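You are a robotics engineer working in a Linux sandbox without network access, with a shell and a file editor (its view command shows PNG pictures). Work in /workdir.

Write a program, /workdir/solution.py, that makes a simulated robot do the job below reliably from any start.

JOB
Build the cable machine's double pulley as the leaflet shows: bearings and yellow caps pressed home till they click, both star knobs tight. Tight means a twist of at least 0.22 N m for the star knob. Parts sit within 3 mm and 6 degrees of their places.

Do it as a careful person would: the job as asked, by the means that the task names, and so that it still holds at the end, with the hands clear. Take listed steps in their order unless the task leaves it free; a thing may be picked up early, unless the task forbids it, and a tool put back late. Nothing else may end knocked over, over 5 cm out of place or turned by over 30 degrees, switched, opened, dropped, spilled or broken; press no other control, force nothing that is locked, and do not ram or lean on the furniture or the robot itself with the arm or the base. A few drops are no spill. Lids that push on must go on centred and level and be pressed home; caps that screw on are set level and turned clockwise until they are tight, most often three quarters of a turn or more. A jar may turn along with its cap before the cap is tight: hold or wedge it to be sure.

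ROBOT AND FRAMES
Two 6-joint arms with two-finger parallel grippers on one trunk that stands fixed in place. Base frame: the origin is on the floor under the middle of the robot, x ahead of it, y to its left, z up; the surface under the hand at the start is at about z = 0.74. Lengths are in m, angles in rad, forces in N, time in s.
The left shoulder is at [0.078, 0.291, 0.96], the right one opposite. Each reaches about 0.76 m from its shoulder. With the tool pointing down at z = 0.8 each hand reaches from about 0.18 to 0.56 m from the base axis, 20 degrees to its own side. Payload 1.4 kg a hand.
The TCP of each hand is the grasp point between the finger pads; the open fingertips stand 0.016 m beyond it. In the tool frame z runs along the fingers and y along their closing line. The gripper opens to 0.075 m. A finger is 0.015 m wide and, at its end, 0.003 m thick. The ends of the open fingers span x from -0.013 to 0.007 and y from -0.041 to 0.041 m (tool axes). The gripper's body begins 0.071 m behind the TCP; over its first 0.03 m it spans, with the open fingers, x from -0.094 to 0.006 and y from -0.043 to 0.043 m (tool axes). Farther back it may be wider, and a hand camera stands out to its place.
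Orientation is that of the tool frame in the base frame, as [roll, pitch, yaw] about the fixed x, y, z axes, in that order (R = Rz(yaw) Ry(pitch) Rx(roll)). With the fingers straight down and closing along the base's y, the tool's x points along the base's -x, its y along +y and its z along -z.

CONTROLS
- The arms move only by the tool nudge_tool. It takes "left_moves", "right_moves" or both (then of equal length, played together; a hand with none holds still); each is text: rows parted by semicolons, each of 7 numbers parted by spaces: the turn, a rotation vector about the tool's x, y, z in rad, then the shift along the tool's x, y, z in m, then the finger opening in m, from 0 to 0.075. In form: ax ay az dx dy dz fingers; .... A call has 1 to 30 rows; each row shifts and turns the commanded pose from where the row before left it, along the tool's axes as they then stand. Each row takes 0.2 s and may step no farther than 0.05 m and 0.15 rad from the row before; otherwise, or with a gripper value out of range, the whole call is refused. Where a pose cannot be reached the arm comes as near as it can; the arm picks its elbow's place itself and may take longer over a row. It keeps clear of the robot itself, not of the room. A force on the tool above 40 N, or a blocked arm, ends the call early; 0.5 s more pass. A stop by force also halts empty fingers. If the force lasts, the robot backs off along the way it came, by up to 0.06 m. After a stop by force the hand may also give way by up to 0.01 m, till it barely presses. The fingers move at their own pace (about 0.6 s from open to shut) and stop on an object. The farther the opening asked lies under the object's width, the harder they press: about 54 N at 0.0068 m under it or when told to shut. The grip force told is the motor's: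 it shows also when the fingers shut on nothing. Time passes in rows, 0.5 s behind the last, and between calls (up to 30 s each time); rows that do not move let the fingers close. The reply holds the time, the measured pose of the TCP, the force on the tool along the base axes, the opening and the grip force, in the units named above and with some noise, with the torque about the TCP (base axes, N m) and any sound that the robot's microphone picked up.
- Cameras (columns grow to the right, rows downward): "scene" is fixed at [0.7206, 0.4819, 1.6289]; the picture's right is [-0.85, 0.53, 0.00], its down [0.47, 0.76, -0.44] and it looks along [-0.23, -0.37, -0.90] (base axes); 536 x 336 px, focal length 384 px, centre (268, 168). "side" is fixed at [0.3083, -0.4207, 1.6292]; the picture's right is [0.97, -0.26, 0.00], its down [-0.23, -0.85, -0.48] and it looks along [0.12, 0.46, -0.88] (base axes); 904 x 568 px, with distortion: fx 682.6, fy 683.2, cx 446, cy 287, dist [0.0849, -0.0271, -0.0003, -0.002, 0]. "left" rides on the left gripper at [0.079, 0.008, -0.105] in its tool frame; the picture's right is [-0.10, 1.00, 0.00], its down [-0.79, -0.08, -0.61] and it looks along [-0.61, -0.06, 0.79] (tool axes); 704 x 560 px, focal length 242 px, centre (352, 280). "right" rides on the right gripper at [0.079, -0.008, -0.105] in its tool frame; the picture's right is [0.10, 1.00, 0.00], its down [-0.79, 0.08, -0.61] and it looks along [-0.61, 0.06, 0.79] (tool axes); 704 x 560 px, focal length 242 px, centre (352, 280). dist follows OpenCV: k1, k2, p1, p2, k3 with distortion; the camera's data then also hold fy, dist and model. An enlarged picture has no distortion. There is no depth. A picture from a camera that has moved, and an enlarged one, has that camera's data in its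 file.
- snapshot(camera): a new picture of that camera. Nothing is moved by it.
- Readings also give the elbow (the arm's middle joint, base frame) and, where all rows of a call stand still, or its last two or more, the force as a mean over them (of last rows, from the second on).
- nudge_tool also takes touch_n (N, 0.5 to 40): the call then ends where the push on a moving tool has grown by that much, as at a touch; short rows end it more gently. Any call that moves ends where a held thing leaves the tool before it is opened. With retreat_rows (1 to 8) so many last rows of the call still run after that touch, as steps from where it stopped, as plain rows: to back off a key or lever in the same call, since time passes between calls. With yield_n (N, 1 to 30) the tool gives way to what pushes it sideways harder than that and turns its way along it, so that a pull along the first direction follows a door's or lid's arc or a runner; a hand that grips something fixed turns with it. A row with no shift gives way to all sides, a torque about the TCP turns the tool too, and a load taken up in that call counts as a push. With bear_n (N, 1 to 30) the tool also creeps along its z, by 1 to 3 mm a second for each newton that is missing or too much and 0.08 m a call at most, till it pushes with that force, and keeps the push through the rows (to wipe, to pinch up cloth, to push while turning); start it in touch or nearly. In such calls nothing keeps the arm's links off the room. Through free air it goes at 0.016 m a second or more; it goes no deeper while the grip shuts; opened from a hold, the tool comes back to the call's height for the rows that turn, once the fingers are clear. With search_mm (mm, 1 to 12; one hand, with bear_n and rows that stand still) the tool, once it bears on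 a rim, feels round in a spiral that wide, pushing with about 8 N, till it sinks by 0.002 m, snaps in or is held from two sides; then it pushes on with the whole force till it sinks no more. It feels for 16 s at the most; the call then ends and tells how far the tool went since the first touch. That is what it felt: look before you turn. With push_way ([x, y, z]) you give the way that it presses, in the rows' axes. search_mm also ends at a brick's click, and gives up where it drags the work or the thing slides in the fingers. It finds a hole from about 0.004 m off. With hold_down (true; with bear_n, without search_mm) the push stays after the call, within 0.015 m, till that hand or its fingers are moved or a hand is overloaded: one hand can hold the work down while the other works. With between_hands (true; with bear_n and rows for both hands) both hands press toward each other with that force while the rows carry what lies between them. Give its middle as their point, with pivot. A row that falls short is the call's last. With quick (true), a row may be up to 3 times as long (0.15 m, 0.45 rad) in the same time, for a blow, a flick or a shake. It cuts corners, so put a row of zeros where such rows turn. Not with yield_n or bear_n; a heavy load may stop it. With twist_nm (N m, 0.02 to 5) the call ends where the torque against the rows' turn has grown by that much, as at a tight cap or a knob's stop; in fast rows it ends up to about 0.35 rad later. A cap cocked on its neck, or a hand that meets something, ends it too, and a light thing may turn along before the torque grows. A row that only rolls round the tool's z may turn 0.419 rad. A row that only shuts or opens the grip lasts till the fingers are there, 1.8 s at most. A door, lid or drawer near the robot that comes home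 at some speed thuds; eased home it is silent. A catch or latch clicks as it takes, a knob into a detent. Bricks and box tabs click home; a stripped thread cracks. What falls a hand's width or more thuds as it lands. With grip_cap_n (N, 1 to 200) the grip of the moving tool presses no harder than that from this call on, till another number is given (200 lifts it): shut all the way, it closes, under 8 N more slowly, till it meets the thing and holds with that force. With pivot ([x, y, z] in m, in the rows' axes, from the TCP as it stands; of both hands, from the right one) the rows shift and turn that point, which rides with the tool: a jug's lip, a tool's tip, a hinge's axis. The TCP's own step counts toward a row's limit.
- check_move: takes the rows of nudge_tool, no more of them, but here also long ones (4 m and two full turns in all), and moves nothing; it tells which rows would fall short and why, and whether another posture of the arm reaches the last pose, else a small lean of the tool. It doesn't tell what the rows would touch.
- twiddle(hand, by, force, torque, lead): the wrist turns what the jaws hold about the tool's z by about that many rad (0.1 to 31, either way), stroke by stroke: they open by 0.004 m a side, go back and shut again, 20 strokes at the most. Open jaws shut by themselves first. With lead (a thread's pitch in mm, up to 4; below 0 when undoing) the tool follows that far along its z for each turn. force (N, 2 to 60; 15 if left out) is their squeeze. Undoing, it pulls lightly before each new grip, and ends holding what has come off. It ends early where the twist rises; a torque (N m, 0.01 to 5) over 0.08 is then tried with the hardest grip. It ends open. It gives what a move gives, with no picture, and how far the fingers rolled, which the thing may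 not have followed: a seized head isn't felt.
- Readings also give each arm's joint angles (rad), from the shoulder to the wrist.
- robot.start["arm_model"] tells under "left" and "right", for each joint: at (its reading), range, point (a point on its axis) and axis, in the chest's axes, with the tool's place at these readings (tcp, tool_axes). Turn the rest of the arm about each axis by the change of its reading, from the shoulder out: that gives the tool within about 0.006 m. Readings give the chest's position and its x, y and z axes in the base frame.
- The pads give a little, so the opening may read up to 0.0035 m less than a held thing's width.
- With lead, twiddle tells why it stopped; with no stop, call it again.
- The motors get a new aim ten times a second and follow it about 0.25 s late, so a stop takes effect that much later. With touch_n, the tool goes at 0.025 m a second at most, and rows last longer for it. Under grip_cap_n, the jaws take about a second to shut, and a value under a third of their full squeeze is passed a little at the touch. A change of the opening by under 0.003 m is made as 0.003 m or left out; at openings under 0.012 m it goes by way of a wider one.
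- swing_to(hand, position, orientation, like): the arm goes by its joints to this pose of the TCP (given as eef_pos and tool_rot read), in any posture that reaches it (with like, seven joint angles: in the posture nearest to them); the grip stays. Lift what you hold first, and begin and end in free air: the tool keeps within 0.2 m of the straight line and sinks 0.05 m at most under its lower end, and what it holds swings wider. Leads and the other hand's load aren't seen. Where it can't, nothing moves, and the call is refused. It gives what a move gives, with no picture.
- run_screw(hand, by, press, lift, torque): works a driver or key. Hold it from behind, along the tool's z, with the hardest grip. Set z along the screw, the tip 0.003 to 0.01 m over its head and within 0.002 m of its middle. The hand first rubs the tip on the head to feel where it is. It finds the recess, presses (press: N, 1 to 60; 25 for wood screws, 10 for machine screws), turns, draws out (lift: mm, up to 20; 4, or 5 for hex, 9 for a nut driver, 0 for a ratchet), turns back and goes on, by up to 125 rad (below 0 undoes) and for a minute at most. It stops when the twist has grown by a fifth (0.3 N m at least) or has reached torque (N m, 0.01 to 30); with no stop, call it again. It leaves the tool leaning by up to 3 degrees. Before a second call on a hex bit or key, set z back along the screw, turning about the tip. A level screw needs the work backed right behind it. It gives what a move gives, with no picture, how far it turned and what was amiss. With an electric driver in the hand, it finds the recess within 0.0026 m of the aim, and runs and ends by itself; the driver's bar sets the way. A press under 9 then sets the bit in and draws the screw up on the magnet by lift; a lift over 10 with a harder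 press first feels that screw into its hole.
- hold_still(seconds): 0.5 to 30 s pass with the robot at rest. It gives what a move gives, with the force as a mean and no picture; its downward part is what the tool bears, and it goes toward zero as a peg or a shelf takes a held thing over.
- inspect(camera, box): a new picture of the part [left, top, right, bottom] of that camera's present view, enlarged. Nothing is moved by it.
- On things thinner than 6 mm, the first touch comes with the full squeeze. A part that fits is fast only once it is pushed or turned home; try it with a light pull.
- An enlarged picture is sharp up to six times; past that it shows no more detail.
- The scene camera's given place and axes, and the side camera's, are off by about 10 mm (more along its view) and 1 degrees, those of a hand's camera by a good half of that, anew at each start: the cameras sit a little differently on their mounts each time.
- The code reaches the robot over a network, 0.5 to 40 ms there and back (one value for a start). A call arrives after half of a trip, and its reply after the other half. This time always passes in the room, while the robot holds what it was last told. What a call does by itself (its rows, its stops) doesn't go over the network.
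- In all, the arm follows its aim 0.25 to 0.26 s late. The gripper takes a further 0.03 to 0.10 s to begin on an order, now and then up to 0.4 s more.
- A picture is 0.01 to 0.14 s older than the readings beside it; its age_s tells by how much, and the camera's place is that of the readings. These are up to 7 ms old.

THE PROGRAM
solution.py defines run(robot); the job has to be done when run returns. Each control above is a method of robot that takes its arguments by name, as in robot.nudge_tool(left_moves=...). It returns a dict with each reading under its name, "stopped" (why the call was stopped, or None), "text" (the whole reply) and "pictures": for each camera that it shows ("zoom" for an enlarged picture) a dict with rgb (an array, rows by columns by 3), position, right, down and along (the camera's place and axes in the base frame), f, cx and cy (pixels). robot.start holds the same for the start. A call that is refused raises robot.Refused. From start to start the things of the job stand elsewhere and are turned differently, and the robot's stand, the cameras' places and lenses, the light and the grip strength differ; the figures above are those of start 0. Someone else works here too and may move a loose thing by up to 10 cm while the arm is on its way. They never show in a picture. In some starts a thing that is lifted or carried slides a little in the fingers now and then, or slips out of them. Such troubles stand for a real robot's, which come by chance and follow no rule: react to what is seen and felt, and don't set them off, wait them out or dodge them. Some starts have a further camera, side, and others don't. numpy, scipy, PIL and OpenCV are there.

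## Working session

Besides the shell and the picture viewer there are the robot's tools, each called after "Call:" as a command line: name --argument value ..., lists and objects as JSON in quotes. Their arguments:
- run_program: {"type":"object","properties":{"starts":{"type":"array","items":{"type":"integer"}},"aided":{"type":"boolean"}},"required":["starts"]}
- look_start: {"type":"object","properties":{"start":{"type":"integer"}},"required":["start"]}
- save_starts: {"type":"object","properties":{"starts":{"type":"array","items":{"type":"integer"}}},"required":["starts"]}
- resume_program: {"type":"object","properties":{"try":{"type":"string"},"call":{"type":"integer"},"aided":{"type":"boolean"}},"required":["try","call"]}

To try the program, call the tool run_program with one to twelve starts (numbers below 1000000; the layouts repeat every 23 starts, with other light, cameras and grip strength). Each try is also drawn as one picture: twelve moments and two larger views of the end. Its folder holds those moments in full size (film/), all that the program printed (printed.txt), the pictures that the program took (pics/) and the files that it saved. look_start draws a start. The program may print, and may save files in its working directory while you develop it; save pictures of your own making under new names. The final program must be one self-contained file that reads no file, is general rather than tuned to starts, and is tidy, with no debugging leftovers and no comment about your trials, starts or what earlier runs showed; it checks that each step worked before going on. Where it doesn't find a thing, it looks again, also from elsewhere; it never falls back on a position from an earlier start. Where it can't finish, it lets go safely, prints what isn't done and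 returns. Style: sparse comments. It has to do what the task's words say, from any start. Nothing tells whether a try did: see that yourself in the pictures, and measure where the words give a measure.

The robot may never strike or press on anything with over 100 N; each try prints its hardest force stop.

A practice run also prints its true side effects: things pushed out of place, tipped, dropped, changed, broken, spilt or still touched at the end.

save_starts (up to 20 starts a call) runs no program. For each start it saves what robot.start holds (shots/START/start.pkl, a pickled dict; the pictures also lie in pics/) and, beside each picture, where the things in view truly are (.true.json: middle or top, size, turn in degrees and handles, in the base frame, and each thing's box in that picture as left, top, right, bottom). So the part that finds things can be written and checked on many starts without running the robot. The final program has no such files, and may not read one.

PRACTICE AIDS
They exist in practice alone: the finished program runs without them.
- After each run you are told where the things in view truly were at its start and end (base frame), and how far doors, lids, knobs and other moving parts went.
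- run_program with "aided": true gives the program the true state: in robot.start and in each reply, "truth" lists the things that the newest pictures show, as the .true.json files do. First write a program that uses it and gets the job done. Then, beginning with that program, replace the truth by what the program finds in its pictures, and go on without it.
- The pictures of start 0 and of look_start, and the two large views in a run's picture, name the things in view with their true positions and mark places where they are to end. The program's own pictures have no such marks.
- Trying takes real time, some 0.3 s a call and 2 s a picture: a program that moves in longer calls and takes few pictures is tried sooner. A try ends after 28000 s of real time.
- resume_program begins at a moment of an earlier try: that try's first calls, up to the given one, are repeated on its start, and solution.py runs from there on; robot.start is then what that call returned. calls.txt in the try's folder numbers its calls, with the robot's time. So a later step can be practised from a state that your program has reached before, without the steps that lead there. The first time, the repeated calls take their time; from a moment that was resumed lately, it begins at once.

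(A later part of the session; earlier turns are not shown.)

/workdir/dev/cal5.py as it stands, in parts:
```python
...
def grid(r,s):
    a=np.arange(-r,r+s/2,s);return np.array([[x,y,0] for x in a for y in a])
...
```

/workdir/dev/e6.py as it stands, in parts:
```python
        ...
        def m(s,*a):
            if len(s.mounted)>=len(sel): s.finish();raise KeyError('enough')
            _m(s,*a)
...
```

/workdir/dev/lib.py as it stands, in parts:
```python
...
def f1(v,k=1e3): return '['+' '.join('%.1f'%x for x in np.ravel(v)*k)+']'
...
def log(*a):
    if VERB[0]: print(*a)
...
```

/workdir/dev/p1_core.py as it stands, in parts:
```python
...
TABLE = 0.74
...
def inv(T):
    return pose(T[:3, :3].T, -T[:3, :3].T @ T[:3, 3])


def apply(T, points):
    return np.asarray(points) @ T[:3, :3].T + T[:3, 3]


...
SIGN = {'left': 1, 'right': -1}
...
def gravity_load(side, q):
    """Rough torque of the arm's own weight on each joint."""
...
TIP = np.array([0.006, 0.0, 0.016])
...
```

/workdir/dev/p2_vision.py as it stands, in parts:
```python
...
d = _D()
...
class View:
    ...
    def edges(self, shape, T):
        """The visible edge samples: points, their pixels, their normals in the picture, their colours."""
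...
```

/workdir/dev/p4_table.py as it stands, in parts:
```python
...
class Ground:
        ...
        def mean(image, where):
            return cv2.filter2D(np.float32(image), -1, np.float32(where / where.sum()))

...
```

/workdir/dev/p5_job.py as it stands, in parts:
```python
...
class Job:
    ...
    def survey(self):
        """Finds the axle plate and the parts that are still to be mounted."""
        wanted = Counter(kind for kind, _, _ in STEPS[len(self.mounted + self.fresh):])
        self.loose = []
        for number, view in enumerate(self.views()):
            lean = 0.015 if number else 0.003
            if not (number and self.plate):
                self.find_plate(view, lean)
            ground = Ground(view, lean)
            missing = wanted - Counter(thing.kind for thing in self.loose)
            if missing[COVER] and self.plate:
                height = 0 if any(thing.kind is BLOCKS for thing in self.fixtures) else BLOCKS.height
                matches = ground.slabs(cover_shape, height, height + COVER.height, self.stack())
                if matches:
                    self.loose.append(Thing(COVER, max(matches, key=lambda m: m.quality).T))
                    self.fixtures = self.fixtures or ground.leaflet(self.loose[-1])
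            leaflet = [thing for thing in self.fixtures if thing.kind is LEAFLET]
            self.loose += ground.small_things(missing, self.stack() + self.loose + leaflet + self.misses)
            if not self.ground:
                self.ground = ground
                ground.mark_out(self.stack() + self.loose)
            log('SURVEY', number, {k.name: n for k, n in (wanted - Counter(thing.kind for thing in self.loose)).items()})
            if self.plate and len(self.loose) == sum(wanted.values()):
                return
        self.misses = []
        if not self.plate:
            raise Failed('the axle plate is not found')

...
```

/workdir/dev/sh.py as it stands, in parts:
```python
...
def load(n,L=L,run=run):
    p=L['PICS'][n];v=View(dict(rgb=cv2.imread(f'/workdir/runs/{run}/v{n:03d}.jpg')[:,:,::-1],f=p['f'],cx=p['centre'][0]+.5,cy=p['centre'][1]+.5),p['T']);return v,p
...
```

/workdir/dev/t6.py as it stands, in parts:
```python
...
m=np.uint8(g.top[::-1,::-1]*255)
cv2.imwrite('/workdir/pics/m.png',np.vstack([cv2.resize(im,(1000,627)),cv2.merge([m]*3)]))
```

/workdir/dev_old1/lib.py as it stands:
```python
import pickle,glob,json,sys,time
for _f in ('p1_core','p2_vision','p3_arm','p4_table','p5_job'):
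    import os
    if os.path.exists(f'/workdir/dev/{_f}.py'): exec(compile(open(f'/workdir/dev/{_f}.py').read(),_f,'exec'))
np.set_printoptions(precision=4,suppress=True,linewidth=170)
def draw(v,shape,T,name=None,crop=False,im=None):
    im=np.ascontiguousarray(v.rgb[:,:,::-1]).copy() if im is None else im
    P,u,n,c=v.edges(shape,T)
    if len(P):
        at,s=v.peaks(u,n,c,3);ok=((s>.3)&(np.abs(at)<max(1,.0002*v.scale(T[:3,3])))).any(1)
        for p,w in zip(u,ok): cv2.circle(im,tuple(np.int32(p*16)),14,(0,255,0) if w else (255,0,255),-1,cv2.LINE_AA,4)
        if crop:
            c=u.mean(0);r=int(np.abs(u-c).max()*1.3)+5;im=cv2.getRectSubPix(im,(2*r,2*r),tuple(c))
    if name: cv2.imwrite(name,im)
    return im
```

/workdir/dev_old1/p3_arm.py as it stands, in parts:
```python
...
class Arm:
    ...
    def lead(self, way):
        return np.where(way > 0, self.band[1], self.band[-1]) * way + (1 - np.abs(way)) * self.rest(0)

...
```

```bash
cd /workdir/runs; for f in 01[2-9]_start*/out.txt; do awk -v f=$f '/PICK/{p=$0} /   !/{ if ($0 !~ /heard: a (snap|click)/ || $0 ~ /thud|left/) print f, "|", substr(p,1,40), "|", substr($0,1,210)}' $f; done | grep -v "REFUSED" | cut -c1-290 | head -40; grep -h "load" 01[2-9]_start*/out.txt | awk '{gsub(/[\[\]]/,""); n=NF; dx=$(n-4); dz=$(n-2); ry=$(n-6); if (dx*dx+dz*dz>14 || ry*ry>2500) print}' | cut -c1-120
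```

```text
012_start2/out.txt | 94/30 PICK spacer left yaw -15 tilt 20 [ | 98/31    ! left hand out of reach, approached as far as the arm can: row 4 (row 4: the arm would meet the robot's body; short by 0.011 m and 0.0 rad)
012_start2/out.txt | 94/30 PICK spacer left yaw -15 tilt 20 [ | 100/32    ! left hand out of reach, approached as far as the arm can: row 1 (row 1: the arm would meet the robot's body; short by 0.019 m and 0.035 rad)
012_start2/out.txt | 94/30 PICK spacer left yaw -15 tilt 20 [ | 101/32    ! left hand out of reach, approached as far as the arm can: row 1 (row 1: the arm would meet the robot's body; short by 0.021 m and 0.035 rad)
012_start2/out.txt | 94/30 PICK spacer left yaw -15 tilt 20 [ | 102/32    ! left hand out of reach, approached as far as the arm can: row 1 (row 1: the arm would meet the robot's body; short by 0.025 m and 0.035 rad)
012_start2/out.txt | 94/30 PICK spacer left yaw -15 tilt 20 [ | 103/32    ! left hand out of reach, approached as far as the arm can: row 1 (row 1: the arm would meet the robot's body; short by 0.014 m and 0.052 rad)
012_start2/out.txt | 94/30 PICK spacer left yaw -15 tilt 20 [ | 104/32    ! left hand out of reach, approached as far as the arm can: row 1 (row 1: the arm would meet the robot's body; short by 0.016 m and 0.035 rad)
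012_start2/out.txt | 94/30 PICK spacer left yaw -15 tilt 20 [ | 105/32    ! left hand out of reach, approached as far as the arm can: row 1 (row 1: the arm would meet the robot's body; short by 0.016 m and 0.035 rad)
012_start2/out.txt | 94/30 PICK spacer left yaw -15 tilt 20 [ | 106/32    ! left hand out of reach, approached as far as the arm can: row 1 (row 1: the arm would meet the robot's body; short by 0.017 m and 0.035 rad)
012_start2/out.txt | 94/30 PICK spacer left yaw -15 tilt 20 [ | 107/32    ! left hand out of reach, approached as far as the arm can: row 1 (row 1: the arm would meet the robot's body; short by 0.017 m and 0.035 rad)
012_start2/out.txt | 94/30 PICK spacer left yaw -15 tilt 20 [ | 108/32    ! left hand out of reach, approached as far as the arm can: row 1 (row 1: the arm would meet the robot's body; short by 0.017 m and 0.035 rad)
012_start2/out.txt | 94/30 PICK spacer left yaw -15 tilt 20 [ | 109/32    ! left hand out of reach, approached as far as the arm can: row 1 (row 1: the arm would meet the robot's body; short by 0.017 m and 0.035 rad)
012_start2/out.txt | 94/30 PICK spacer left yaw -15 tilt 20 [ | 110/32    ! left hand out of reach, approached as far as the arm can: row 1 (row 1: the arm would meet the robot's body; short by 0.017 m and 0.035 rad)
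012_start2/out.txt | 94/30 PICK spacer left yaw -15 tilt 20 [ | 111/32    ! left hand out of reach, approached as far as the arm can: row 1 (row 1: the arm would meet the robot's body; short by 0.016 m and 0.035 rad)
012_start2/out.txt | 94/30 PICK spacer left yaw -15 tilt 20 [ | 112/32    ! left hand out of reach, approached as far as the arm can: row 1 (row 1: the arm would meet the robot's body; short by 0.017 m and 0.035 rad)
012_start2/out.txt | 94/30 PICK spacer left yaw -15 tilt 20 [ | 113/32    ! left hand out of reach, approached as far as the arm can: row 1 (row 1: the arm would meet the robot's body; short by 0.016 m and 0.035 rad)
012_start2/out.txt | 94/30 PICK spacer left yaw -15 tilt 20 [ | 114/32    ! left hand out of reach, approached as far as the arm can: row 3 (row 3: the arm would meet the robot's body; short by 0.005 m and 0.0 rad)
012_start2/out.txt | 94/30 PICK spacer left yaw -15 tilt 20 [ | 115/32    ! left hand out of reach, approached as far as the arm can: row 1 (row 1: the arm would meet the robot's body; short by 0.03 m and 0.052 rad)
012_start2/out.txt | 94/30 PICK spacer left yaw -15 tilt 20 [ | 116/32    ! left hand out of reach, approached as far as the arm can: row 1 (row 1: the arm would meet the robot's body; short by 0.031 m and 0.052 rad)
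012_start2/out.txt | 94/30 PICK spacer left yaw -15 tilt 20 [ | 117/32    ! left hand out of reach, approached as far as the arm can: row 1 (row 1: the arm would meet the robot's body; short by 0.03 m and 0.052 rad)
012_start2/out.txt | 94/30 PICK spacer left yaw -15 tilt 20 [ | 118/32    ! left hand out of reach, approached as far as the arm can: row 1 (row 1: the arm would meet the robot's body; short by 0.019 m and 0.052 rad)
012_start2/out.txt | 94/30 PICK spacer left yaw -15 tilt 20 [ | 119/32    ! left hand out of reach, approached as far as the arm can: row 1 (row 1: the arm would meet the robot's body; short by 0.018 m and 0.035 rad)
012_start2/out.txt | 94/30 PICK spacer left yaw -15 tilt 20 [ | 120/32    ! left hand out of reach, approached as far as the arm can: row 1 (row 1: the arm would meet the robot's body; short by 0.019 m and 0.035 rad)
012_start2/out.txt | 94/30 PICK spacer left yaw -15 tilt 20 [ | 121/32    ! left hand out of reach, approached as far as the arm can: row 1 (row 1: the arm would meet the robot's body; short by 0.019 m and 0.035 rad)
012_start2/out.txt | 94/30 PICK spacer left yaw -15 tilt 20 [ | 122/32    ! left hand out of reach, approached as far as the arm can: row 1 (row 1: the arm would meet the robot's body; short by 0.018 m and 0.035 rad)
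012_start2/out.txt | 94/30 PICK spacer left yaw -15 tilt 20 [ | 123/32    ! left hand out of reach, approached as far as the arm can: row 1 (row 1: the arm would meet the robot's body; short by 0.02 m and 0.035 rad)
012_start2/out.txt | 94/30 PICK spacer left yaw -15 tilt 20 [ | 124/32    ! left hand out of reach, approached as far as the arm can: row 1 (row 1: the arm would meet the robot's body; short by 0.019 m and 0.035 rad)
012_start2/out.txt | 94/30 PICK spacer left yaw -15 tilt 20 [ | 125/32    ! left hand out of reach, approached as far as the arm can: row 1 (row 1: the arm would meet the robot's body; short by 0.018 m and 0.035 rad)
012_start2/out.txt | 94/30 PICK spacer left yaw -15 tilt 20 [ | 126/32    ! left hand out of reach, approached as far as the arm can: row 1 (row 1: the arm would meet the robot's body; short by 0.018 m and 0.035 rad)
012_start2/out.txt | 94/30 PICK spacer left yaw -15 tilt 20 [ | 127/32    ! left hand out of reach, approached as far as the arm can: row 1 (row 1: the arm would meet the robot's body; short by 0.019 m and 0.035 rad)
012_start2/out.txt | 94/30 PICK spacer left yaw -15 tilt 20 [ | 128/32    ! left hand out of reach, approached as far as the arm can: row 1 (row 1: the arm would meet the robot's body; short by 0.018 m and 0.035 rad)
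012_start2/out.txt | 94/30 PICK spacer left yaw -15 tilt 20 [ | 129/32    ! left hand out of reach, approached as far as the arm can: row 3 (row 3: the arm would meet the robot's body; short by 0.005 m and 0.017 rad)
012_start2/out.txt | 94/30 PICK spacer left yaw -15 tilt 20 [ | 130/32    ! left hand out of reach, approached as far as the arm can: row 4 (row 4: the arm would meet the robot's body; short by 0.005 m and 0.0 rad)
014_start0/out.txt | 273/60 PICK bearing left yaw 0 tilt 24 [ | 338/72    ! heard: snap
014_start0/out.txt | 689/139 PICK cover plate left yaw -89 ti | 702/141    ! stopped in row 8 (left hand): the held thing left the tool; the commanded pose is now the measured one
016_start0/out.txt | 229/48 PICK bearing left yaw 0 tilt 20 [ | 274/57    ! heard: snap
016_start0/out.txt | 277/58 PICK bearing left yaw 0 tilt 24 [ | 329/67    ! heard: snap
016_start0/out.txt | 1087/159 PICK cap right yaw 0 tilt 27 [6 | 1190/175    ! heard: snap
016_start0/out.txt | 1193/176 PICK cap right yaw 15 tilt 20 [ | 1270/188    ! heard: snap
016_start0/out.txt | 1273/189 PICK cap right yaw 15 tilt 16 [ | 1328/199    ! heard: snap
016_start2/out.txt | 421/68 PICK cap right yaw 15 tilt 20 [46 | 478/77    ! heard: snap
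291/61 load bearing q 0.75 n 96 -7.2 9.2 3.9 -2.9 -0.1 4.5 w 28.6
1100/162 load cap q 0.51 n 27 -0.1 149.9 0.6 -1.4 0.5 4.1 w 14.0
1103/164 load cap q 0.64 n 52 0.1 -303.3 0.2 4.9 0.4 8.4 w 14.0
80/19 load cap q 0.58 n 33 2.2 147.8 -8.1 -2.2 0.3 5.7 w 13.9
190/35 load cap q 0.48 n 29 10.6 -148.2 5.2 -4.9 -0.2 7.3 w 13.9
265/46 load cap q 0.52 n 28 -0.3 149.1 2.1 -2.8 0.1 7.3 w 13.9
127/28 load sheave q 0.33 n 46 -0.0 3.8 0.2 -3.5 -0.1 5.0 w 56.9
```

```bash
cd /workdir/runs; for f in 01[2-9]_start*/out.txt; do awk -v f=$f '/PICK/{p=$0; n++} /left the tool|thud/{print substr(f,1,11), "| pick", n, substr(p,1,45), "|", substr($0,1,100)} / load /{l=$0; gsub(/[\[\]]/,""); k=NF; dx=$(k-4); dz=$(k-2); if (dx*dx+dz*dz>16) print substr(f,1,11), "| pick", n, substr(p,1,45), "|", l}' $f; done | cut -c1-200
```

```text
014_start0/ | pick 18 689/139 PICK cover plate left yaw -89 tilt 20 | 702/141    ! stopped in row 8 (left hand): the held thing left the tool; the commanded pose is now t
014_start0/ | pick 18 689/139 PICK cover plate left yaw -89 tilt 20 | <run_path>.Stopped: stopped in row 8 (left hand): the held thing left the tool; the commanded pose i
016_start0/ | pick 8 277/58 PICK bearing left yaw 0 tilt 24 [624.4 | 291/61 load bearing q 0.75 n 96 [-7.2 9.2 3.9 -2.9 -0.1 4.5] w 28.6
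016_start0/ | pick 19 1087/159 PICK cap right yaw 0 tilt 27 [615.5  | 1100/162 load cap q 0.51 n 27 [-0.1 149.9 0.6 -1.4 0.5 4.1] w 14.0
016_start0/ | pick 19 1087/159 PICK cap right yaw 0 tilt 27 [615.5  | 1103/164 load cap q 0.64 n 52 [0.1 -303.3 0.2 4.9 0.4 8.4] w 14.0
016_start2/ | pick 2 49/9 PICK cap right yaw 15 tilt 20 [477.2 -22 | 80/19 load cap q 0.58 n 33 [2.2 147.8 -8.1 -2.2 0.3 5.7] w 13.9
016_start2/ | pick 3 167/30 PICK cap right yaw 30 tilt 27 [570.9 - | 190/35 load cap q 0.48 n 29 [10.6 -148.2 5.2 -4.9 -0.2 7.3] w 13.9
016_start2/ | pick 4 253/43 PICK cap right yaw 45 tilt 27 [344.0 1 | 265/46 load cap q 0.52 n 28 [-0.3 149.1 2.1 -2.8 0.1 7.3] w 13.9
019_start0/ | pick 7 297/55 PICK bearing left yaw 0 tilt 20 [567.3 | 310/57    ! stopped in row 7 (left hand): the held thing left the tool; the commanded pose is now th
019_start0/ | pick 7 297/55 PICK bearing left yaw 0 tilt 20 [567.3 | 310/57 FAILED stopped in row 7 (left hand): the held thing left the tool; the commanded pose is now 
019_start11 | pick 7 280/57 PICK bearing left yaw 0 tilt 20 [524.4 | 291/59    ! stopped in row 6 (left hand): the held thing left the tool; the commanded pose is now th
019_start11 | pick 7 280/57 PICK bearing left yaw 0 tilt 20 [524.4 | 291/59 FAILED stopped in row 6 (left hand): the held thing left the tool; the commanded pose is now 
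019_start5/ | pick 17 548/106 PICK cover plate left yaw -42 tilt 20 | 572/112    ! stopped in row 4 (left hand): the held thing left the tool; the commanded pose is now t
019_start5/ | pick 17 548/106 PICK cover plate left yaw -42 tilt 20 | 572/112 FAILED stopped in row 4 (left hand): the held thing left the tool; the commanded pose is now
019_start6/ | pick 4 108/23 PICK sheave left yaw 15 tilt 20 [545.2 | 127/28 load sheave q 0.33 n 46 [-0.0 3.8 0.2 -3.5 -0.1 5.0] w 56.9
019_start6/ | pick 16 586/118 PICK cover plate left yaw -0 tilt 36  | 603/120    ! stopped in row 4 (left hand): the held thing left the tool; the commanded pose is now t
019_start6/ | pick 16 586/118 PICK cover plate left yaw -0 tilt 36  | 603/120 FAILED stopped in row 4 (left hand): the held thing left the tool; the commanded pose is now
019_start9/ | pick 13 524/101 PICK cover plate left yaw 1 tilt 28 [ | 537/103    ! stopped in row 12 (left hand): the held thing left the tool; the commanded pose is now 
019_start9/ | pick 13 524/101 PICK cover plate left yaw 1 tilt 28 [ | 537/103 FAILED stopped in row 12 (left hand): the held thing left the tool; the commanded pose is no
```

```bash
cd /workdir/runs; sed -n '/548\/106 PICK/,/FAILED/p' 019_start5/out.txt | cut -c1-150; sed -n '/108\/23 PICK/,/FAILED/p' 019_start6/out.txt | cut -c1-150; for s in 0 1 2 3 4 6 7 8 9 10 11; do echo == $s;  sed -n '/CHECKPOINT 11/,/CHECKPOINT 12/p' 019_start$s/out.txt | grep "PICK\| at \[\|grip w\|FAILED\|PUT\|down\|load" | cut -c1-125 | head -14; done; grep -c "yaw -\?[0-9]* tilt" /dev/null
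```

```text
548/106 PICK cover plate left yaw -42 tilt 20 [534.7 458.9 754.0]
551/107 thing cover plate q 0.77 n 168 [7.1 19.3 -3.7 -8.3 -4.7 0.1] [526.4 454.2 754.1]
553/108 thing cover plate q 0.83 n 190 [4.0 -12.2 0.9 0.8 -1.0 -1.0] [527.2 453.2 753.1]
559/108 at [-2.2 0.8 3.0]
561/108 grip w 55.4 f 52
563/109 load cover plate q 0.71 n 146 [2.9 -1.4 1.6 -0.5 -0.1 0.0] w 55.4
563/109 THREAD cover plate 0.0 cost 0.35 yaw 0 [4.8 -0.1 19.7] [-364.9 -2.6 -931.0]
567/110 plate left q 0.67 n 145 [1.7 -1.6 -4.0 0.8 -1.5 -0.9]
568/111 load cover plate q 0.74 n 151 [-2.0 -0.5 1.3 -0.1 0.1 0.1] w 55.4
571/112 plate left q 0.75 n 126 [0.1 0.7 4.4 0.0 0.7 0.5]
572/112    ! stopped in row 4 (left hand): the held thing left the tool; the commanded pose is now the measured one
572/112 FAILED stopped in row 4 (left hand): the held thing left the tool; the commanded pose is now the measured one ['mount', 'thread', 'follow', '_
108/23 PICK sheave left yaw 15 tilt 20 [545.2 425.4 740.0]
111/24 thing sheave q 0.86 n 131 [2.1 0.4 -1.3 3.5 11.0 -1.3] [548.6 436.4 738.7]
113/25 thing sheave q 0.80 n 121 [3.0 0.8 0.7 -0.1 -0.8 -0.4] [548.6 435.6 738.3]
119/25 at [-3.3 -0.5 2.2]
121/25 grip w 57.3 f 49
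123/26 load sheave q 0.71 n 99 [-9.5 0.4 5.0 -0.1 0.2 -0.2] w 57.3
123/26 THREAD sheave -0.041 cost 0.23 yaw 0 [3.6 0.2 19.1] [-345.3 -19.8 -938.3]
126/27 plate left q 0.75 n 179 [-0.4 0.1 0.3 0.1 0.3 -0.4]
127/28 load sheave q 0.33 n 46 [-0.0 3.8 0.2 -3.5 -0.1 5.0] w 56.9
127/28 FAILED the sheave is not seen in the hand ['mount', 'thread', 'see_load']
== 0
589/115 PICK cover plate left yaw -4 tilt 36 [657.1 121.9 754.0]
598/117 at [0.3 1.2 1.5]
600/117 grip w 70.0 f 54
600/117 PUT cover plate [465.0 150.0 740.0] 0.0
605/117 down [463.7 151.2 738.4] w 70.0
608/117 PICK cover plate left yaw 0 tilt 20 [463.7 151.2 740.0]
623/119 at [-3.5 0.1 0.4]
625/119 grip w 55.8 f 54
627/120 load cover plate q 0.78 n 161 [-3.9 -0.4 -1.1 -0.2 -0.0 0.3] w 55.8
630/122 load cover plate q 0.71 n 148 [3.4 -2.7 -1.9 -0.0 -0.1 -0.0] w 55.8
== 1
555/102 PICK cover plate left yaw 1 tilt 43 [670.3 110.8 754.0]
570/104 at [0.8 1.0 6.3]
572/104 grip w 62.9 f 0
573/104 FAILED the cover plate is not between the fingers ['mount', 'fetch', 'bring', 'carry', 'pick', 'grip']
589/106 PICK cover plate left yaw 1 tilt 43 [670.4 110.8 754.0]
610/108 at [1.0 -0.1 6.5]
612/108 grip w 62.9 f 0
613/108 FAILED the cover plate is not between the fingers ['mount', 'fetch', 'bring', 'carry', 'pick', 'grip']
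629/110 PICK cover plate left yaw 1 tilt 43 [670.4 110.7 754.0]
648/112 at [0.0 -0.2 1.8]
650/112 grip w 69.9 f 58
650/112 PUT cover plate [465.0 150.0 740.0] -2.3561944901923453
655/112 down [464.3 150.5 738.8] w 69.9
658/112 PICK cover plate left yaw 45 tilt 16 [464.3 150.5 740.0]
== 2
507/99 PICK cover plate left yaw -3 tilt 43 [649.2 79.2 754.0]
520/101 at [-0.0 -0.3 2.5]
522/101 grip w 70.0 f 51
522/101 PUT cover plate [465.0 150.0 740.0] 0.0
528/101 down [462.5 149.5 738.1] w 70.0
531/101 PICK cover plate left yaw -0 tilt 20 [462.5 149.5 740.0]
540/103 at [-3.9 -0.5 0.6]
542/103 grip w 55.9 f 53
544/104 load cover plate q 0.77 n 165 [-4.1 -0.3 3.5 0.6 -0.0 0.1] w 55.9
547/106 load cover plate q 0.79 n 169 [5.8 -1.5 -1.9 -0.1 -0.1 -0.1] w 55.9
== 3
521/104 PICK cover plate left yaw -1 tilt 36 [630.9 87.1 754.0]
533/106 at [0.2 -1.3 1.2]
535/106 grip w 70.0 f 50
535/106 PUT cover plate [465.0 150.0 740.0] -2.7488935718910694
540/106 down [463.0 150.2 738.6] w 70.0
543/106 PICK cover plate left yaw 22 tilt 20 [463.0 150.2 740.0]
553/108 at [3.7 0.8 0.8]
555/108 grip w 55.6 f 50
557/109 load cover plate q 0.76 n 156 [3.3 0.2 -0.2 -0.5 0.2 0.7] w 55.6
561/111 load cover plate q 0.79 n 164 [2.2 -2.2 -0.2 -0.0 -0.1 -0.1] w 55.6
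== 4
553/108 PICK cover plate left yaw 1 tilt 28 [584.6 49.0 754.0]
566/110 at [0.5 -2.8 2.3]
568/110 grip w 70.0 f 57
568/110 PUT cover plate [465.0 175.0 740.0] -1.1780972450961726
572/110 down [465.6 175.8 738.7] w 70.0
575/110 PICK cover plate left yaw -68 tilt 20 [465.6 175.8 740.0]
584/112 at [-3.6 -0.0 1.0]
586/112 grip w 55.7 f 57
588/113 load cover plate q 0.73 n 173 [-3.1 -1.8 2.4 -0.4 -0.0 0.2] w 55.7
591/115 load cover plate q 0.76 n 181 [2.4 0.8 -0.7 0.0 -0.1 -0.1] w 55.7
== 6
586/118 PICK cover plate left yaw -0 tilt 36 [668.1 170.4 754.0]
600/120 at [-0.4 0.5 5.2]
602/120 grip w 69.8 f 50
602/120 PUT cover plate [490.0 250.0 740.0] 3.141592653589793
603/120 FAILED stopped in row 4 (left hand): the held thing left the tool; the commanded pose is now the measured one ['mount
619/122 FAILED there is no way to move the cover plate ['mount', 'fetch', 'bring', 'carry']
633/124 FAILED there is no way to move the cover plate ['mount', 'fetch', 'bring', 'carry']
647/126 FAILED there is no way to move the cover plate ['mount', 'fetch', 'bring', 'carry']
661/128 FAILED there is no way to move the cover plate ['mount', 'fetch', 'bring', 'carry']
675/130 FAILED there is no way to move the cover plate ['mount', 'fetch', 'bring', 'carry']
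== 7
560/107 PICK cover plate left yaw -2 tilt 43 [680.5 151.5 754.0]
571/109 at [0.1 -0.5 1.6]
573/109 grip w 69.9 f 54
573/109 PUT cover plate [490.0 250.0 740.0] 3.141592653589793
579/109 down [485.8 248.6 737.0] w 69.9
582/109 PICK cover plate left yaw -0 tilt 20 [485.8 248.6 740.0]
589/111 at [3.2 0.2 1.0]
591/111 grip w 55.8 f 55
593/112 load cover plate q 0.71 n 142 [-4.6 -0.5 8.7 0.1 0.1 0.1] w 55.8
596/114 load cover plate q 0.79 n 158 [6.0 -0.9 -1.3 -0.1 -0.1 0.0] w 55.8
== 8
612/116 PICK cover plate right yaw 0 tilt 43 [618.5 -30.7 754.0]
629/118 at [0.3 1.0 4.3]
631/118 grip w 69.9 f 53
631/118 PUT cover plate [440.0 100.0 740.0] -1.5707963267948968
636/118 down [439.3 100.1 740.9] w 69.9
639/118 PICK cover plate right yaw 90 tilt 24 [439.3 100.1 740.0]
653/120 at [2.7 0.4 1.6]
655/120 grip w 55.4 f 53
657/121 load cover plate q 0.84 n 164 [6.1 -0.8 -0.5 0.6 0.1 0.1] w 55.4
660/123 load cover plate q 0.88 n 171 [-3.2 0.7 1.5 0.1 0.0 -0.2] w 55.4
== 9
524/101 PICK cover plate left yaw 1 tilt 28 [630.9 236.9 754.0]
534/103 at [0.3 -2.4 3.1]
536/103 grip w 69.9 f 50
536/103 PUT cover plate [490.0 275.0 740.0] 3.141592653589793
537/103 FAILED stopped in row 12 (left hand): the held thing left the tool; the commanded pose is now the measured one ['moun
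551/105 FAILED there is no way to move the cover plate ['mount', 'fetch', 'bring', 'carry']
565/107 FAILED there is no way to move the cover plate ['mount', 'fetch', 'bring', 'carry']
579/109 FAILED there is no way to move the cover plate ['mount', 'fetch', 'bring', 'carry']
593/111 FAILED there is no way to move the cover plate ['mount', 'fetch', 'bring', 'carry']
607/113 FAILED there is no way to move the cover plate ['mount', 'fetch', 'bring', 'carry']
== 10
551/106 PICK cover plate left yaw 5 tilt 36 [652.2 216.7 754.0]
566/108 at [-0.2 -1.2 1.7]
568/108 grip w 70.1 f 57
568/108 PUT cover plate [490.0 250.0 740.0] -1.963495408493621
573/108 down [486.6 248.9 736.8] w 70.1
576/108 PICK cover plate left yaw 67 tilt 20 [486.6 248.9 740.0]
588/110 at [3.4 0.8 1.0]
590/110 grip w 55.8 f 58
592/111 load cover plate q 0.76 n 155 [0.4 -2.2 1.1 0.3 -0.1 0.1] w 55.8
596/113 load cover plate q 0.83 n 170 [2.5 -0.5 -1.0 0.1 -0.0 -0.1] w 55.8
== 11
604/113 PICK cover plate left yaw -5 tilt 36 [582.6 -22.6 754.0]
615/115 at [-0.0 0.6 3.7]
617/115 grip w 69.9 f 55
617/115 PUT cover plate [540.0 350.0 740.0] 1.9634954084936207
621/115 down [537.8 351.4 737.4] w 69.9
624/115 PICK cover plate left yaw -67 tilt 20 [537.8 351.4 740.0]
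633/117 at [4.4 0.3 0.4]
635/117 grip w 55.9 f 55
637/118 load cover plate q 0.81 n 158 [-2.4 -1.6 6.8 -0.7 0.0 0.4] w 55.9
641/120 load cover plate q 0.80 n 156 [-0.2 0.2 -0.1 -0.0 -0.0 -0.0] w 55.9
0
```

```bash
cd /workdir/dev; cat > st3.py <<'E'
from lib import *
for s,c0,c1 in ((1,558,571),(1,640,649),(6,592,601),(8,624,630),(9,529,535)):
    L=pickle.load(open(f'/workdir/runs/019_start{s}/log.pkl','rb'))
    P=[p for p in L['PICS'] if p['call']<=c1 and p['fits'] and p['fits'][0]['shape']=='cover_shape'][-1]
    f=max(P['fits'],key=lambda f:f['quality']);T=f['T']
    print('start',s,'pic',L['PICS'].index(P) if 0 else P['call'],'q',f['quality'],'tilt',f1(T[:3,2]))
    for e in L['LOG']:
        if c0<=e['call']<=c1: print('  ',e['call'],e['by'],f1(apply(inv(T)@e['tool'],TIP)),'roll %.1f'%(1e3*(inv(T)@e['tool'])[2,1]),'yaw %.1f'%(1e3*(inv(T)@e['tool'])[1,1]),e['wrench'][3:],f1(e['aims'][-2]-e['q']), e['q'].round(2) if e['call']==c1 else '')
E
python3 st3.py
```

```text
start 1 pic 565 q 0.7952755905511811 tilt [13.2 -8.5 999.9]
   559 follow [624.1 -428.1 238.2] roll 4.3 yaw 795.4 [-1.8  2.6 -1.4] [-9.7 -25.6 12.5 30.4 20.1 14.4] 
   562 follow [-9.8 13.0 73.2] roll -14.4 yaw -10.5 [ 1.4  0.6 -0.1] [10.6 31.4 17.9 -19.3 17.5 12.8] 
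   564 follow [-3.3 0.3 15.6] roll -11.8 yaw -4.2 [-5.   2.   0.1] [11.5 32.2 14.8 -25.4 18.1 10.1] 
   566 follow [1.6 3.6 13.7] roll -14.5 yaw -1.9 [0.  0.5 0.8] [9.2 36.1 -3.9 -18.0 14.1 -1.0] 
   567 pulse [1.2 3.7 13.7] roll -14.8 yaw -1.6 [ 0.2 -0.4  0.3] [1.1 34.1 -2.3 -1.1 1.7 0.3] 
   568 pulse [1.7 3.5 13.5] roll -16.2 yaw -0.4 [-0.5 -0.3 -0.2] [-0.1 38.0 -2.1 22.3 -19.8 -0.9] 
   569 pulse [1.1 1.8 9.3] roll -12.5 yaw -0.2 [-3.4  0.6  1.1] [0.0 36.7 -1.5 22.5 21.5 -0.2] 
   570 follow [0.8 1.0 6.3] roll -10.2 yaw -0.7 [-6.7  2.3  1.4] [-0.2 41.8 -1.1 -1.6 -0.4 -0.7] Traceback (most recent call last):
  File "/workdir/dev/st3.py", line 8, in <module>
    if c0<=e['call']<=c1: print('  ',e['call'],e['by'],f1(apply(inv(T)@e['tool'],TIP)),'roll %.1f'%(1e3*(inv(T)@e['tool'])[2,1]),'yaw %.1f'%(1e3*(inv(T)@e['tool'])[1,1]),e['wrench'][3:],f1(e['aims'][-2]-e['q']), e['q'].round(2) if e['call']==c1 else '')
                                                                                                                                                                                             ~~~~~~~~~^^^^
IndexError: index -2 is out of bounds for axis 0 with size 1
```

```bash
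cd /workdir/dev; sed -i "s/e\['aims'\]\[-2\]-e\['q'\]/e['aims'][-min(2,len(e['aims']))]-e['q']/; s/((1,558,571),(1,640,649),(6,592,601),(8,624,630),(9,529,535))/((1,602,610),(1,642,648),(6,594,600),(8,624,629),(9,529,534))/" st3.py; python3 st3.py | cut -c1-170; grep -n "thing cover" /workdir/runs/019_start1/out.txt | head -6 | cut -c1-120
```

```text
start 1 pic 594 q 0.82 tilt [10.1 -7.7 999.9]
   602 pulse [1.0 0.1 4.3] roll -16.2 yaw 6.8 [ 0.7 -1.1 -0.3] [-1.5 -38.4 -3.2 -3.1 -20.1 0.7] 
   603 pulse [1.2 2.2 5.7] roll -13.7 yaw 2.5 [ 0.9 -0.6 -0.1] [-2.0 -43.7 -2.3 -13.7 15.4 0.3] 
   604 pulse [0.4 0.6 4.9] roll -11.0 yaw 2.2 [ 1.6 -0.4 -0.3] [0.1 -47.5 -3.6 24.5 17.7 0.6] 
   605 pulse [-0.1 0.9 4.6] roll -11.0 yaw 1.6 [-3.2  0.9  0.8] [0.7 -54.2 -1.5 -2.8 -0.0 0.9] 
   606 pulse [-1.3 1.8 6.1] roll -14.1 yaw 0.8 [ 2.3 -1.5  0.2] [2.9 -56.0 -3.4 -2.3 -18.8 0.8] 
   607 pulse [0.5 1.9 10.2] roll -23.1 yaw 7.2 [ 3.3 -1.6  0.4] [0.0 -47.8 -9.2 26.0 -22.0 0.5] 
   608 pulse [1.3 2.6 10.0] roll -26.7 yaw 9.0 [2.6 0.1 1.2] [-0.4 37.3 -4.1 -12.2 -18.3 0.4] 
   609 pulse [-0.1 1.1 9.3] roll -21.8 yaw 6.9 [ 2.9 -1.5 -0.2] [0.3 39.3 -2.7 20.5 19.1 0.9] 
   610 follow [1.0 -0.1 6.5] roll -20.4 yaw 9.1 [-2.1  1.   1.6] [-2.6 42.3 -1.8 -3.0 -0.3 0.4] [0.35 1.16 1.   0.27 1.78 0.26]
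start 1 pic 634 q 0.8127490039840638 tilt [10.7 -8.7 999.9]
   642 pulse [0.8 2.7 7.6] roll -27.1 yaw 3.0 [-1.4  0.9  0.6] [-0.3 4.0 -6.3 23.1 -22.2 1.0] 
   643 pulse [1.0 1.8 7.1] roll -27.5 yaw 5.0 [ 0.9 -1.1  0.6] [-1.0 4.4 -6.4 23.6 -19.8 1.3] 
   644 pulse [1.3 1.7 7.1] roll -27.6 yaw 5.4 [ 1.3 -0.3  0.5] [-1.4 4.4 -6.5 24.3 -0.3 0.8] 
   645 pulse [1.2 1.5 7.0] roll -24.9 yaw 4.4 [ 0.2 -0.2  0.7] [-1.9 4.3 -6.8 27.8 20.2 1.3] 
   646 pulse [-0.1 1.6 7.0] roll -21.7 yaw 1.0 [0.8 0.  0.2] [-0.1 4.6 -6.7 29.5 19.0 1.1] 
   647 pulse [0.2 1.6 6.9] roll -24.6 yaw 2.5 [ 0.1 -0.3  0.1] [-0.4 4.3 -6.4 2.4 -21.4 0.5] 
   648 follow [0.0 -0.2 1.8] roll -20.1 yaw 2.9 [-5.2  1.2  0.4] [-2.0 38.4 -4.8 0.7 -1.6 1.3] [0.35 1.17 0.99 0.27 1.79 0.26]
start 6 pic 595 q 0.7871485943775101 tilt [-4.1 -10.9 999.9]
   594 follow [-1.7 -1.6 11.0] roll -12.3 yaw 0.0 [ 2.1  0.5 -0.2] [-7.3 30.5 6.3 -25.6 -17.3 -18.0] 
   596 follow [0.1 2.5 12.9] roll -14.4 yaw 0.6 [-1.9 -0.1  0.9] [10.4 34.4 16.6 -33.5 23.1 2.5] 
   597 pulse [-0.1 1.6 8.1] roll -14.7 yaw 1.3 [-4.4  1.3 -0.1] [1.2 27.6 1.3 -6.1 -22.2 1.0] 
   598 pulse [-0.9 2.0 8.3] roll -9.7 yaw -2.3 [-3.6  0.2 -1.1] [-0.3 -40.0 27.4 -36.0 20.9 0.7] 
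   599 pulse [0.3 1.4 8.1] roll -14.9 yaw 1.6 [ 3.1 -0.1  0.1] [0.3 -39.6 24.9 -33.7 -19.1 0.9] 
   600 follow [-0.4 0.5 5.2] roll -13.6 yaw 0.9 [-0.5  0.3  0.9] [1.2 38.6 -2.1 -6.2 0.6 1.1] [0.22 1.22 0.81 0.51 1.67 0.09]
start 8 pic 617 q 0.8070866141732284 tilt [-4.3 0.2 1000.0]
   624 pulse [-1.3 1.6 6.3] roll 8.1 yaw -5.9 [ 2.2  1.1 -0.8] [0.8 -51.4 -6.3 -31.6 -24.5 1.1] 
   625 pulse [-1.4 1.2 5.9] roll 7.4 yaw -5.8 [-2.7 -0.1  0. ] [0.2 -0.3 -6.9 28.9 1.1 0.6] 
   626 pulse [-0.3 -0.9 5.3] roll 1.7 yaw -5.3 [-1.9 -2.  -0.3] [0.2 -54.6 -6.5 20.1 26.5 0.8] 
   627 pulse [-1.0 0.6 7.1] roll -0.9 yaw -2.0 [ 0.8 -0.2 -0.2] [-1.6 -55.8 -2.7 -39.4 20.4 0.8] 
   628 pulse [-0.9 1.8 7.6] roll -0.1 yaw -0.8 [ 0.1 -0.3  0.3] [1.2 -0.5 -6.1 -34.6 22.3 1.6] 
   629 follow [0.3 1.0 4.3] roll -2.7 yaw 0.2 [1.5 0.4 0.5] [1.7 40.7 -7.2 0.6 1.9 0.7] [0.53 1.13 1.04 0.26 1.92 0.41]
start 9 pic 532 q 0.782258064516129 tilt [-2.7 -2.6 1000.0]
   529 follow [14.3 -0.3 64.9] roll -1.5 yaw 22.4 [0.  0.1 0.1] [5.6 31.6 12.9 -22.0 13.0 12.1] 
   531 follow [1.0 -1.3 15.9] roll -0.9 yaw -0.7 [-2.  -0.3  0.2] [-8.0 31.4 16.8 -26.1 -2.8 -0.8] 
   533 follow [0.6 0.1 9.8] roll -4.4 yaw -1.1 [-3.7  0.9  0.5] [-8.5 29.6 19.7 -30.9 -19.1 -3.4] 
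   534 follow [0.3 -2.4 3.1] roll -3.1 yaw -1.4 [ 0.4 -0.3  0.4] [-0.7 34.5 -2.5 -2.9 -0.1 -2.3] [0.12 1.08 1.05 0.5  1.64 0.12]
295:563/103 thing cover plate q 0.85 n 217 [9.0 -1.3 -8.9 -11.2 -7.3 -9.1] [659.1 103.5 744.9]
296:565/104 thing cover plate q 0.80 n 202 [-0.5 14.5 0.3 -0.8 -2.7 0.4] [658.3 100.7 745.2]
319:592/107 thing cover plate q 0.83 n 212 [9.0 -3.7 -9.5 -11.2 -8.2 -8.4] [659.2 102.6 745.6]
320:594/108 thing cover plate q 0.82 n 205 [-1.3 13.9 -3.6 -0.9 -2.0 0.1] [658.3 100.6 745.8]
346:632/111 thing cover plate q 0.84 n 213 [7.5 -3.2 -11.1 -11.1 -7.6 -8.7] [659.3 103.0 745.3]
347:634/112 thing cover plate q 0.81 n 204 [1.2 14.0 2.7 -0.7 -1.9 0.4] [658.5 101.1 745.7]
```

```bash
cd /workdir/dev; cat > st4.py <<'E'
from lib import *
import matplotlib; matplotlib.use('Agg'); import matplotlib.pyplot as plt
fig,ax=plt.subplots(3,4,figsize=(16,10))
for k,s in enumerate((1,6,8,9)):
    L=pickle.load(open(f'/workdir/runs/019_start{s}/log.pkl','rb'))
    for r,j in enumerate((1,2,3)):
      for side,mk in (('left','o'),('right','x')):
        X=[]
        for e in L['LOG']:
            if e['by']=='follow' and e['side']==side and len(e['aims'])>=6 and e['w']>e['g']-.002:
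                a=e['aims'];lead=a[-2]-a[-1];d=a[-2]-a[-6]
                if abs(d[j])>.008 and d[j]*lead[j]>0 and apply(e['tool'],TIP)[2]>TABLE+.008:
                    X.append((gravity_load(side,e['q'])[j],(a[-2]-e['q'])[j]*1e3))
        X=np.array(X);ax[r,k].plot(X[:,0],X[:,1],mk,ms=4);ax[r,k].set_title(f'start {s} joint {j}');ax[r,k].grid(True)
plt.tight_layout();plt.savefig('/workdir/pics/m.png',dpi=70)
E
python3 st4.py
```

```text
Traceback (most recent call last):
  File "/workdir/dev/st4.py", line 2, in <module>
    import matplotlib; matplotlib.use('Agg'); import matplotlib.pyplot as plt
    ^^^^^^^^^^^^^^^^^
ModuleNotFoundError: No module named 'matplotlib'
```

View /workdir/pics/m.png

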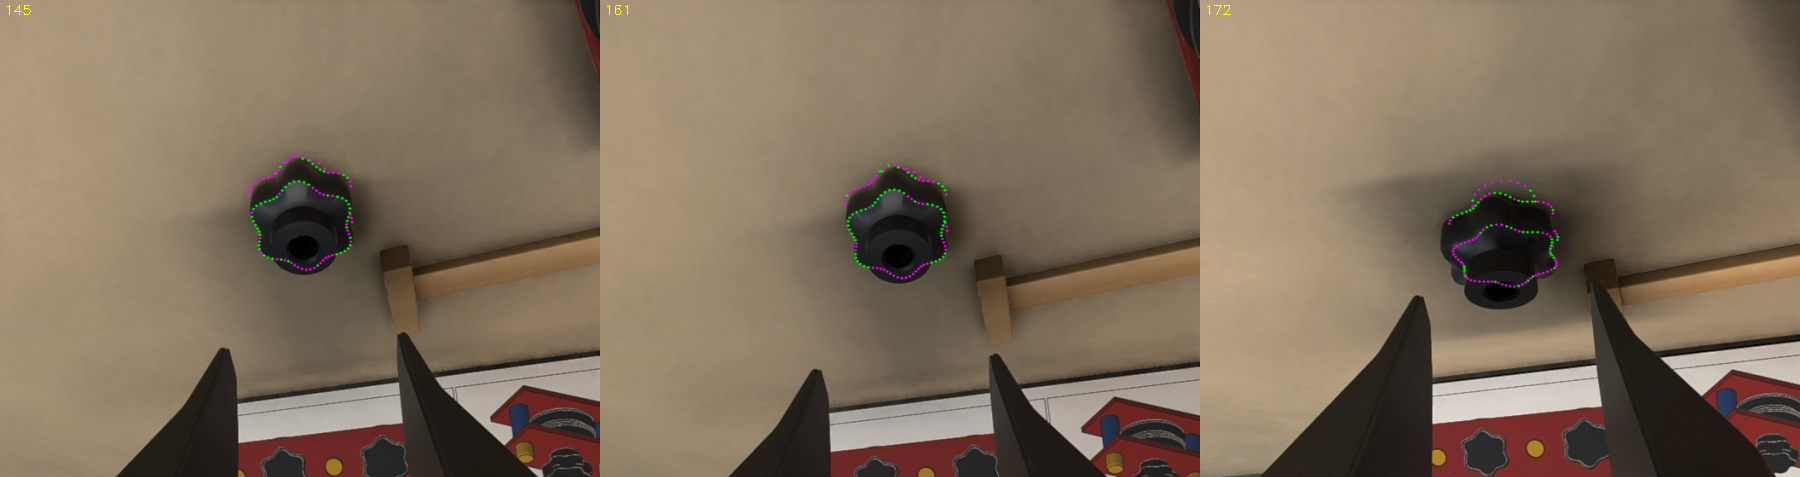

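```bash
cd /workdir/dev; cat > st4.py <<'E'
from lib import *
A={}
for s in range(12):
    L=pickle.load(open(f'/workdir/runs/019_start{s}/log.pkl','rb'))
    for j in (0,1,2,3,4):
      for side in SIGN:
        X=[]
        for e in L['LOG']:
            if e['by']=='follow' and e['side']==side and len(e['aims'])>=6 and e['w']>e['g']-.002:
                a=e['aims'];lead=a[-2]-a[-1];d=a[-2]-a[-6]
                if abs(d[j])>.008 and d[j]*lead[j]>0 and apply(e['tool'],TIP)[2]>TABLE+.008:
                    X.append((abs(gravity_load(side,e['q'])[j or 1]),(a[-2]-e['q'])[j]*1e3,np.sign(d[j])))
        X=np.array(X)
        if len(X)>40:
          for w in (1,-1):
            x=X[X[:,2]==w]
            if len(x)>10: A.setdefault((j,w),[]).append(np.c_[x[:,0],w*x[:,1],np.full(len(x),s)])
for k,v in A.items():
    allx=np.vstack(v);edges=np.percentile(allx[:,0],[0,10,30,50,70,90,97,100])
    b=np.digitize(allx[:,0],edges[1:-1])
    print(k,' '.join('%.2f:%.1f±%.1f'%(allx[b==i,0].mean(),np.median(allx[b==i,1]),allx[b==i,1].std()) for i in range(7)))
    fits=np.array([np.r_[np.polyfit(x[:,0],x[:,1],1),np.std(x[:,1]),np.std(x[:,1]-np.polyval(np.polyfit(x[:,0],x[:,1],1),x[:,0]))] for x in v]);print('      slope,icpt,sd before, after',np.median(fits,0).round(1),fits.std(0).round(1))
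E
python3 st4.py
```

```text
(0, 1) 4.23:9.4±2.2 4.72:10.4±2.6 5.02:10.5±2.4 5.88:9.8±3.0 7.37:9.1±3.9 9.33:10.0±1.4 10.81:10.4±1.3
      slope,icpt,sd before, after [-0.1 11.2  2.1  2.1] [0.3 1.6 0.9 0.9]
(0, -1) 4.83:9.2±2.1 4.95:9.9±2.5 5.00:10.5±2.2 5.05:10.1±2.7 6.08:10.0±3.2 8.54:10.8±1.6 10.61:10.1±1.2
      slope,icpt,sd before, after [0.1 9.  2.5 2.5] [0.3 1.6 0.7 0.7]
(1, 1) 5.15:21.2±7.5 6.43:24.2±8.5 7.24:25.3±7.6 8.05:25.8±6.0 9.42:28.6±6.7 10.87:31.7±8.0 11.41:29.9±10.3
      slope,icpt,sd before, after [ 0.9 18.   7.3  6.6] [0.7 5.6 1.6 1.8]
(1, -1) 4.65:24.6±3.9 5.66:28.6±6.9 6.76:31.7±7.0 7.49:33.9±7.9 8.62:37.9±9.9 10.12:41.1±11.0 11.17:43.8±16.1
      slope,icpt,sd before, after [3.5 9.5 9.8 7.5] [1.  6.5 3.3 3.1]
(2, 1) 3.25:15.2±6.6 3.62:14.2±7.7 3.80:14.7±8.3 4.03:15.7±9.6 4.32:15.4±6.5 4.54:13.9±6.9 4.74:11.9±9.1
      slope,icpt,sd before, after [-0.  14.3  7.   6.9] [ 3.5 14.2  1.9  1.9]
(2, -1) 3.72:20.7±5.8 3.93:20.7±6.5 4.09:22.7±8.2 4.26:23.6±12.2 4.40:23.7±10.4 4.63:25.3±13.1 4.81:26.4±32.1
      slope,icpt,sd before, after [ 6.7 -5.6  9.   8.6] [12.2 50.5  4.6  4.1]
(3, 1) 0.01:18.6±10.0 0.07:20.5±10.5 0.16:22.3±5.7 0.24:23.0±6.8 0.33:24.9±13.1 0.47:24.9±14.8 0.63:25.6±40.3
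      slope,icpt,sd before, after [ 8.9 20.1  8.2  7.6] [47.3 10.   6.8  5.7]
(3, -1) 0.07:25.1±8.7 0.18:26.4±8.9 0.25:25.6±6.9 0.30:26.6±6.7 0.36:27.0±9.2 0.52:25.6±11.1 0.65:21.1±6.8
      slope,icpt,sd before, after [-1.2 27.7  7.6  7.5] [11.9  4.2  1.8  1.8]
(4, 1) 0.00:20.1±2.2 0.01:19.5±2.3 0.01:20.8±2.1 0.04:21.2±2.4 0.08:22.4±4.2 0.10:20.9±3.1 0.14:19.6±1.4
      slope,icpt,sd before, after [11.5 18.9  1.9  1.9] [38.1  1.6  1.1  0.9]
(4, -1) 0.00:21.4±1.5 0.01:19.5±2.2 0.01:19.6±2.4 0.03:21.2±2.6 0.07:22.1±2.6 0.10:19.4±3.7 0.12:18.9±3.1
      slope,icpt,sd before, after [ 6.5 20.1  2.2  2.1] [39.4  1.3  0.4  0.3]
```

```bash
cd /workdir/dev; cat t6.py; cat t4.py | head -40; ls /workdir/shots | head -50 | tr '\n' ' '; for s in 0 1 2 3 4 5 6 7 8 9 10 11; do echo -n "$s: "; grep "stations\|PUT axle" /workdir/runs/019_start$s/out.txt | cut -c1-130 | tr '\n' '|'; echo; done
```

```text
from lib import *
v,_=pic(sys.argv[1],0);g=Ground(v)
im=v.rgb[:,:,::-1]
m=np.uint8(g.top[::-1,::-1]*255)
cv2.imwrite('/workdir/pics/m.png',np.vstack([cv2.resize(im,(1000,627)),cv2.merge([m]*3)]))
from lib import *
import traceback
exec(open('t3.py').read().split('runs=')[0].replace('from lib import *',''))
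VERB[0]=1
class R:
    start=pickle.load(open('/workdir/shots/%s/start.pkl'%sys.argv[1][-1],'rb'))
job=Job(R);job.views=lambda: iter([load(sys.argv[1])]);job.calibrate=lambda a:None
t=time.time();job.survey();print(time.time()-t,[(t.kind.name,f1(t.T[:2,3])) for t in job.loose+job.fixtures])
job.plate.T=on_table(.35,0,-1.57);job.loose=[t for t in job.loose if norm(t.T[:2,3]-[.35,0])>.12]
for x in AXLES: 
    a,*r=job.best_stroke(x);print(a.side,np.degrees(r),time.time()-t)
print(len(list(job.free_places(job.plate,np.radians(np.arange(0,180,15)),.022))),time.time()-t)
job.mounted=[Thing(k,pose(p=(x,0,z))) for k,x,z in STEPS];e,s=assembly(job.mounted)(np.array([.1,.1,.3]));print(np.vstack(e).shape,len(s))
0 1 10 11 2 3 4 5 6 7 8 9 0: 26/6 stations 1917 [np.float64(2.65), np.float64(2.65), np.float64(2.65), np.float64(2.65), np.float64(2.65)] now inf|53/13 PUT axle plate [365.0 0.0 740.0] 1.3089969389957472|
1: 24/6 stations 1769 [np.float64(4.05), np.float64(4.05), np.float64(4.13), np.float64(4.13), np.float64(4.13)] now inf|50/13 PUT axle plate [315.0 100.0 740.0] 1.3089969389957472|
2: 26/6 stations 1259 [np.float64(7.01), np.float64(7.07), np.float64(7.2), np.float64(7.2), np.float64(7.29)] now inf|37/8 PUT axle plate [290.0 50.0 740.0] -1.8325957145940461|
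3: 26/6 stations 1758 [np.float64(5.52), np.float64(5.52), np.float64(5.52), np.float64(5.62), np.float64(5.62)] now 8.31862243296067|53/13 PUT axle plate [315.0 0.0 740.0] 1.3089969389957472|
4: 26/6 stations 1951 [np.float64(5.68), np.float64(5.9), np.float64(6.02), np.float64(6.11), np.float64(6.11)] now 8.975958072359118|37/8 PUT axle plate [290.0 0.0 740.0] -1.3089969389957472|
5: 30/8 stations 861 [np.float64(6.21), np.float64(6.25), np.float64(6.29), np.float64(6.29), np.float64(6.29)] now inf|40/10 PUT axle plate [440.0 350.0 740.0] 1.3089969389957472|
6: 26/6 stations 1729 [np.float64(6.02), np.float64(6.02), np.float64(6.02), np.float64(6.1), np.float64(6.12)] now 8.78544441921385|37/8 PUT axle plate [365.0 50.0 740.0] -1.3089969389957472|
7: 26/6 stations 1638 [np.float64(4.64), np.float64(4.64), np.float64(4.75), np.float64(4.77), np.float64(4.77)] now inf|42/8 PUT axle plate [315.0 0.0 740.0] 1.5707963267948966|
8: 26/6 stations 2125 [np.float64(3.34), np.float64(3.34), np.float64(3.34), np.float64(3.45), np.float64(3.45)] now inf|52/13 PUT axle plate [315.0 0.0 740.0] 1.3089969389957472|
9: 26/6 stations 2076 [np.float64(5.39), np.float64(5.39), np.float64(5.49), np.float64(5.49), np.float64(5.49)] now 6.50184845732962|50/13 PUT axle plate [315.0 0.0 740.0] -1.8325957145940461|
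10: 24/6 stations 1263 [np.float64(7.78), np.float64(7.78), np.float64(7.78), np.float64(7.9), np.float64(7.9)] now inf|38/8 PUT axle plate [315.0 0.0 740.0] 1.3089969389957472|
11: 69/15 stations 122 [np.float64(7.43), np.float64(7.64), np.float64(12.71), np.float64(12.87), np.float64(12.87)] now inf|80/17 PUT axle plate [240.0 -50.0 740.0] -1.5707963267948968|
```

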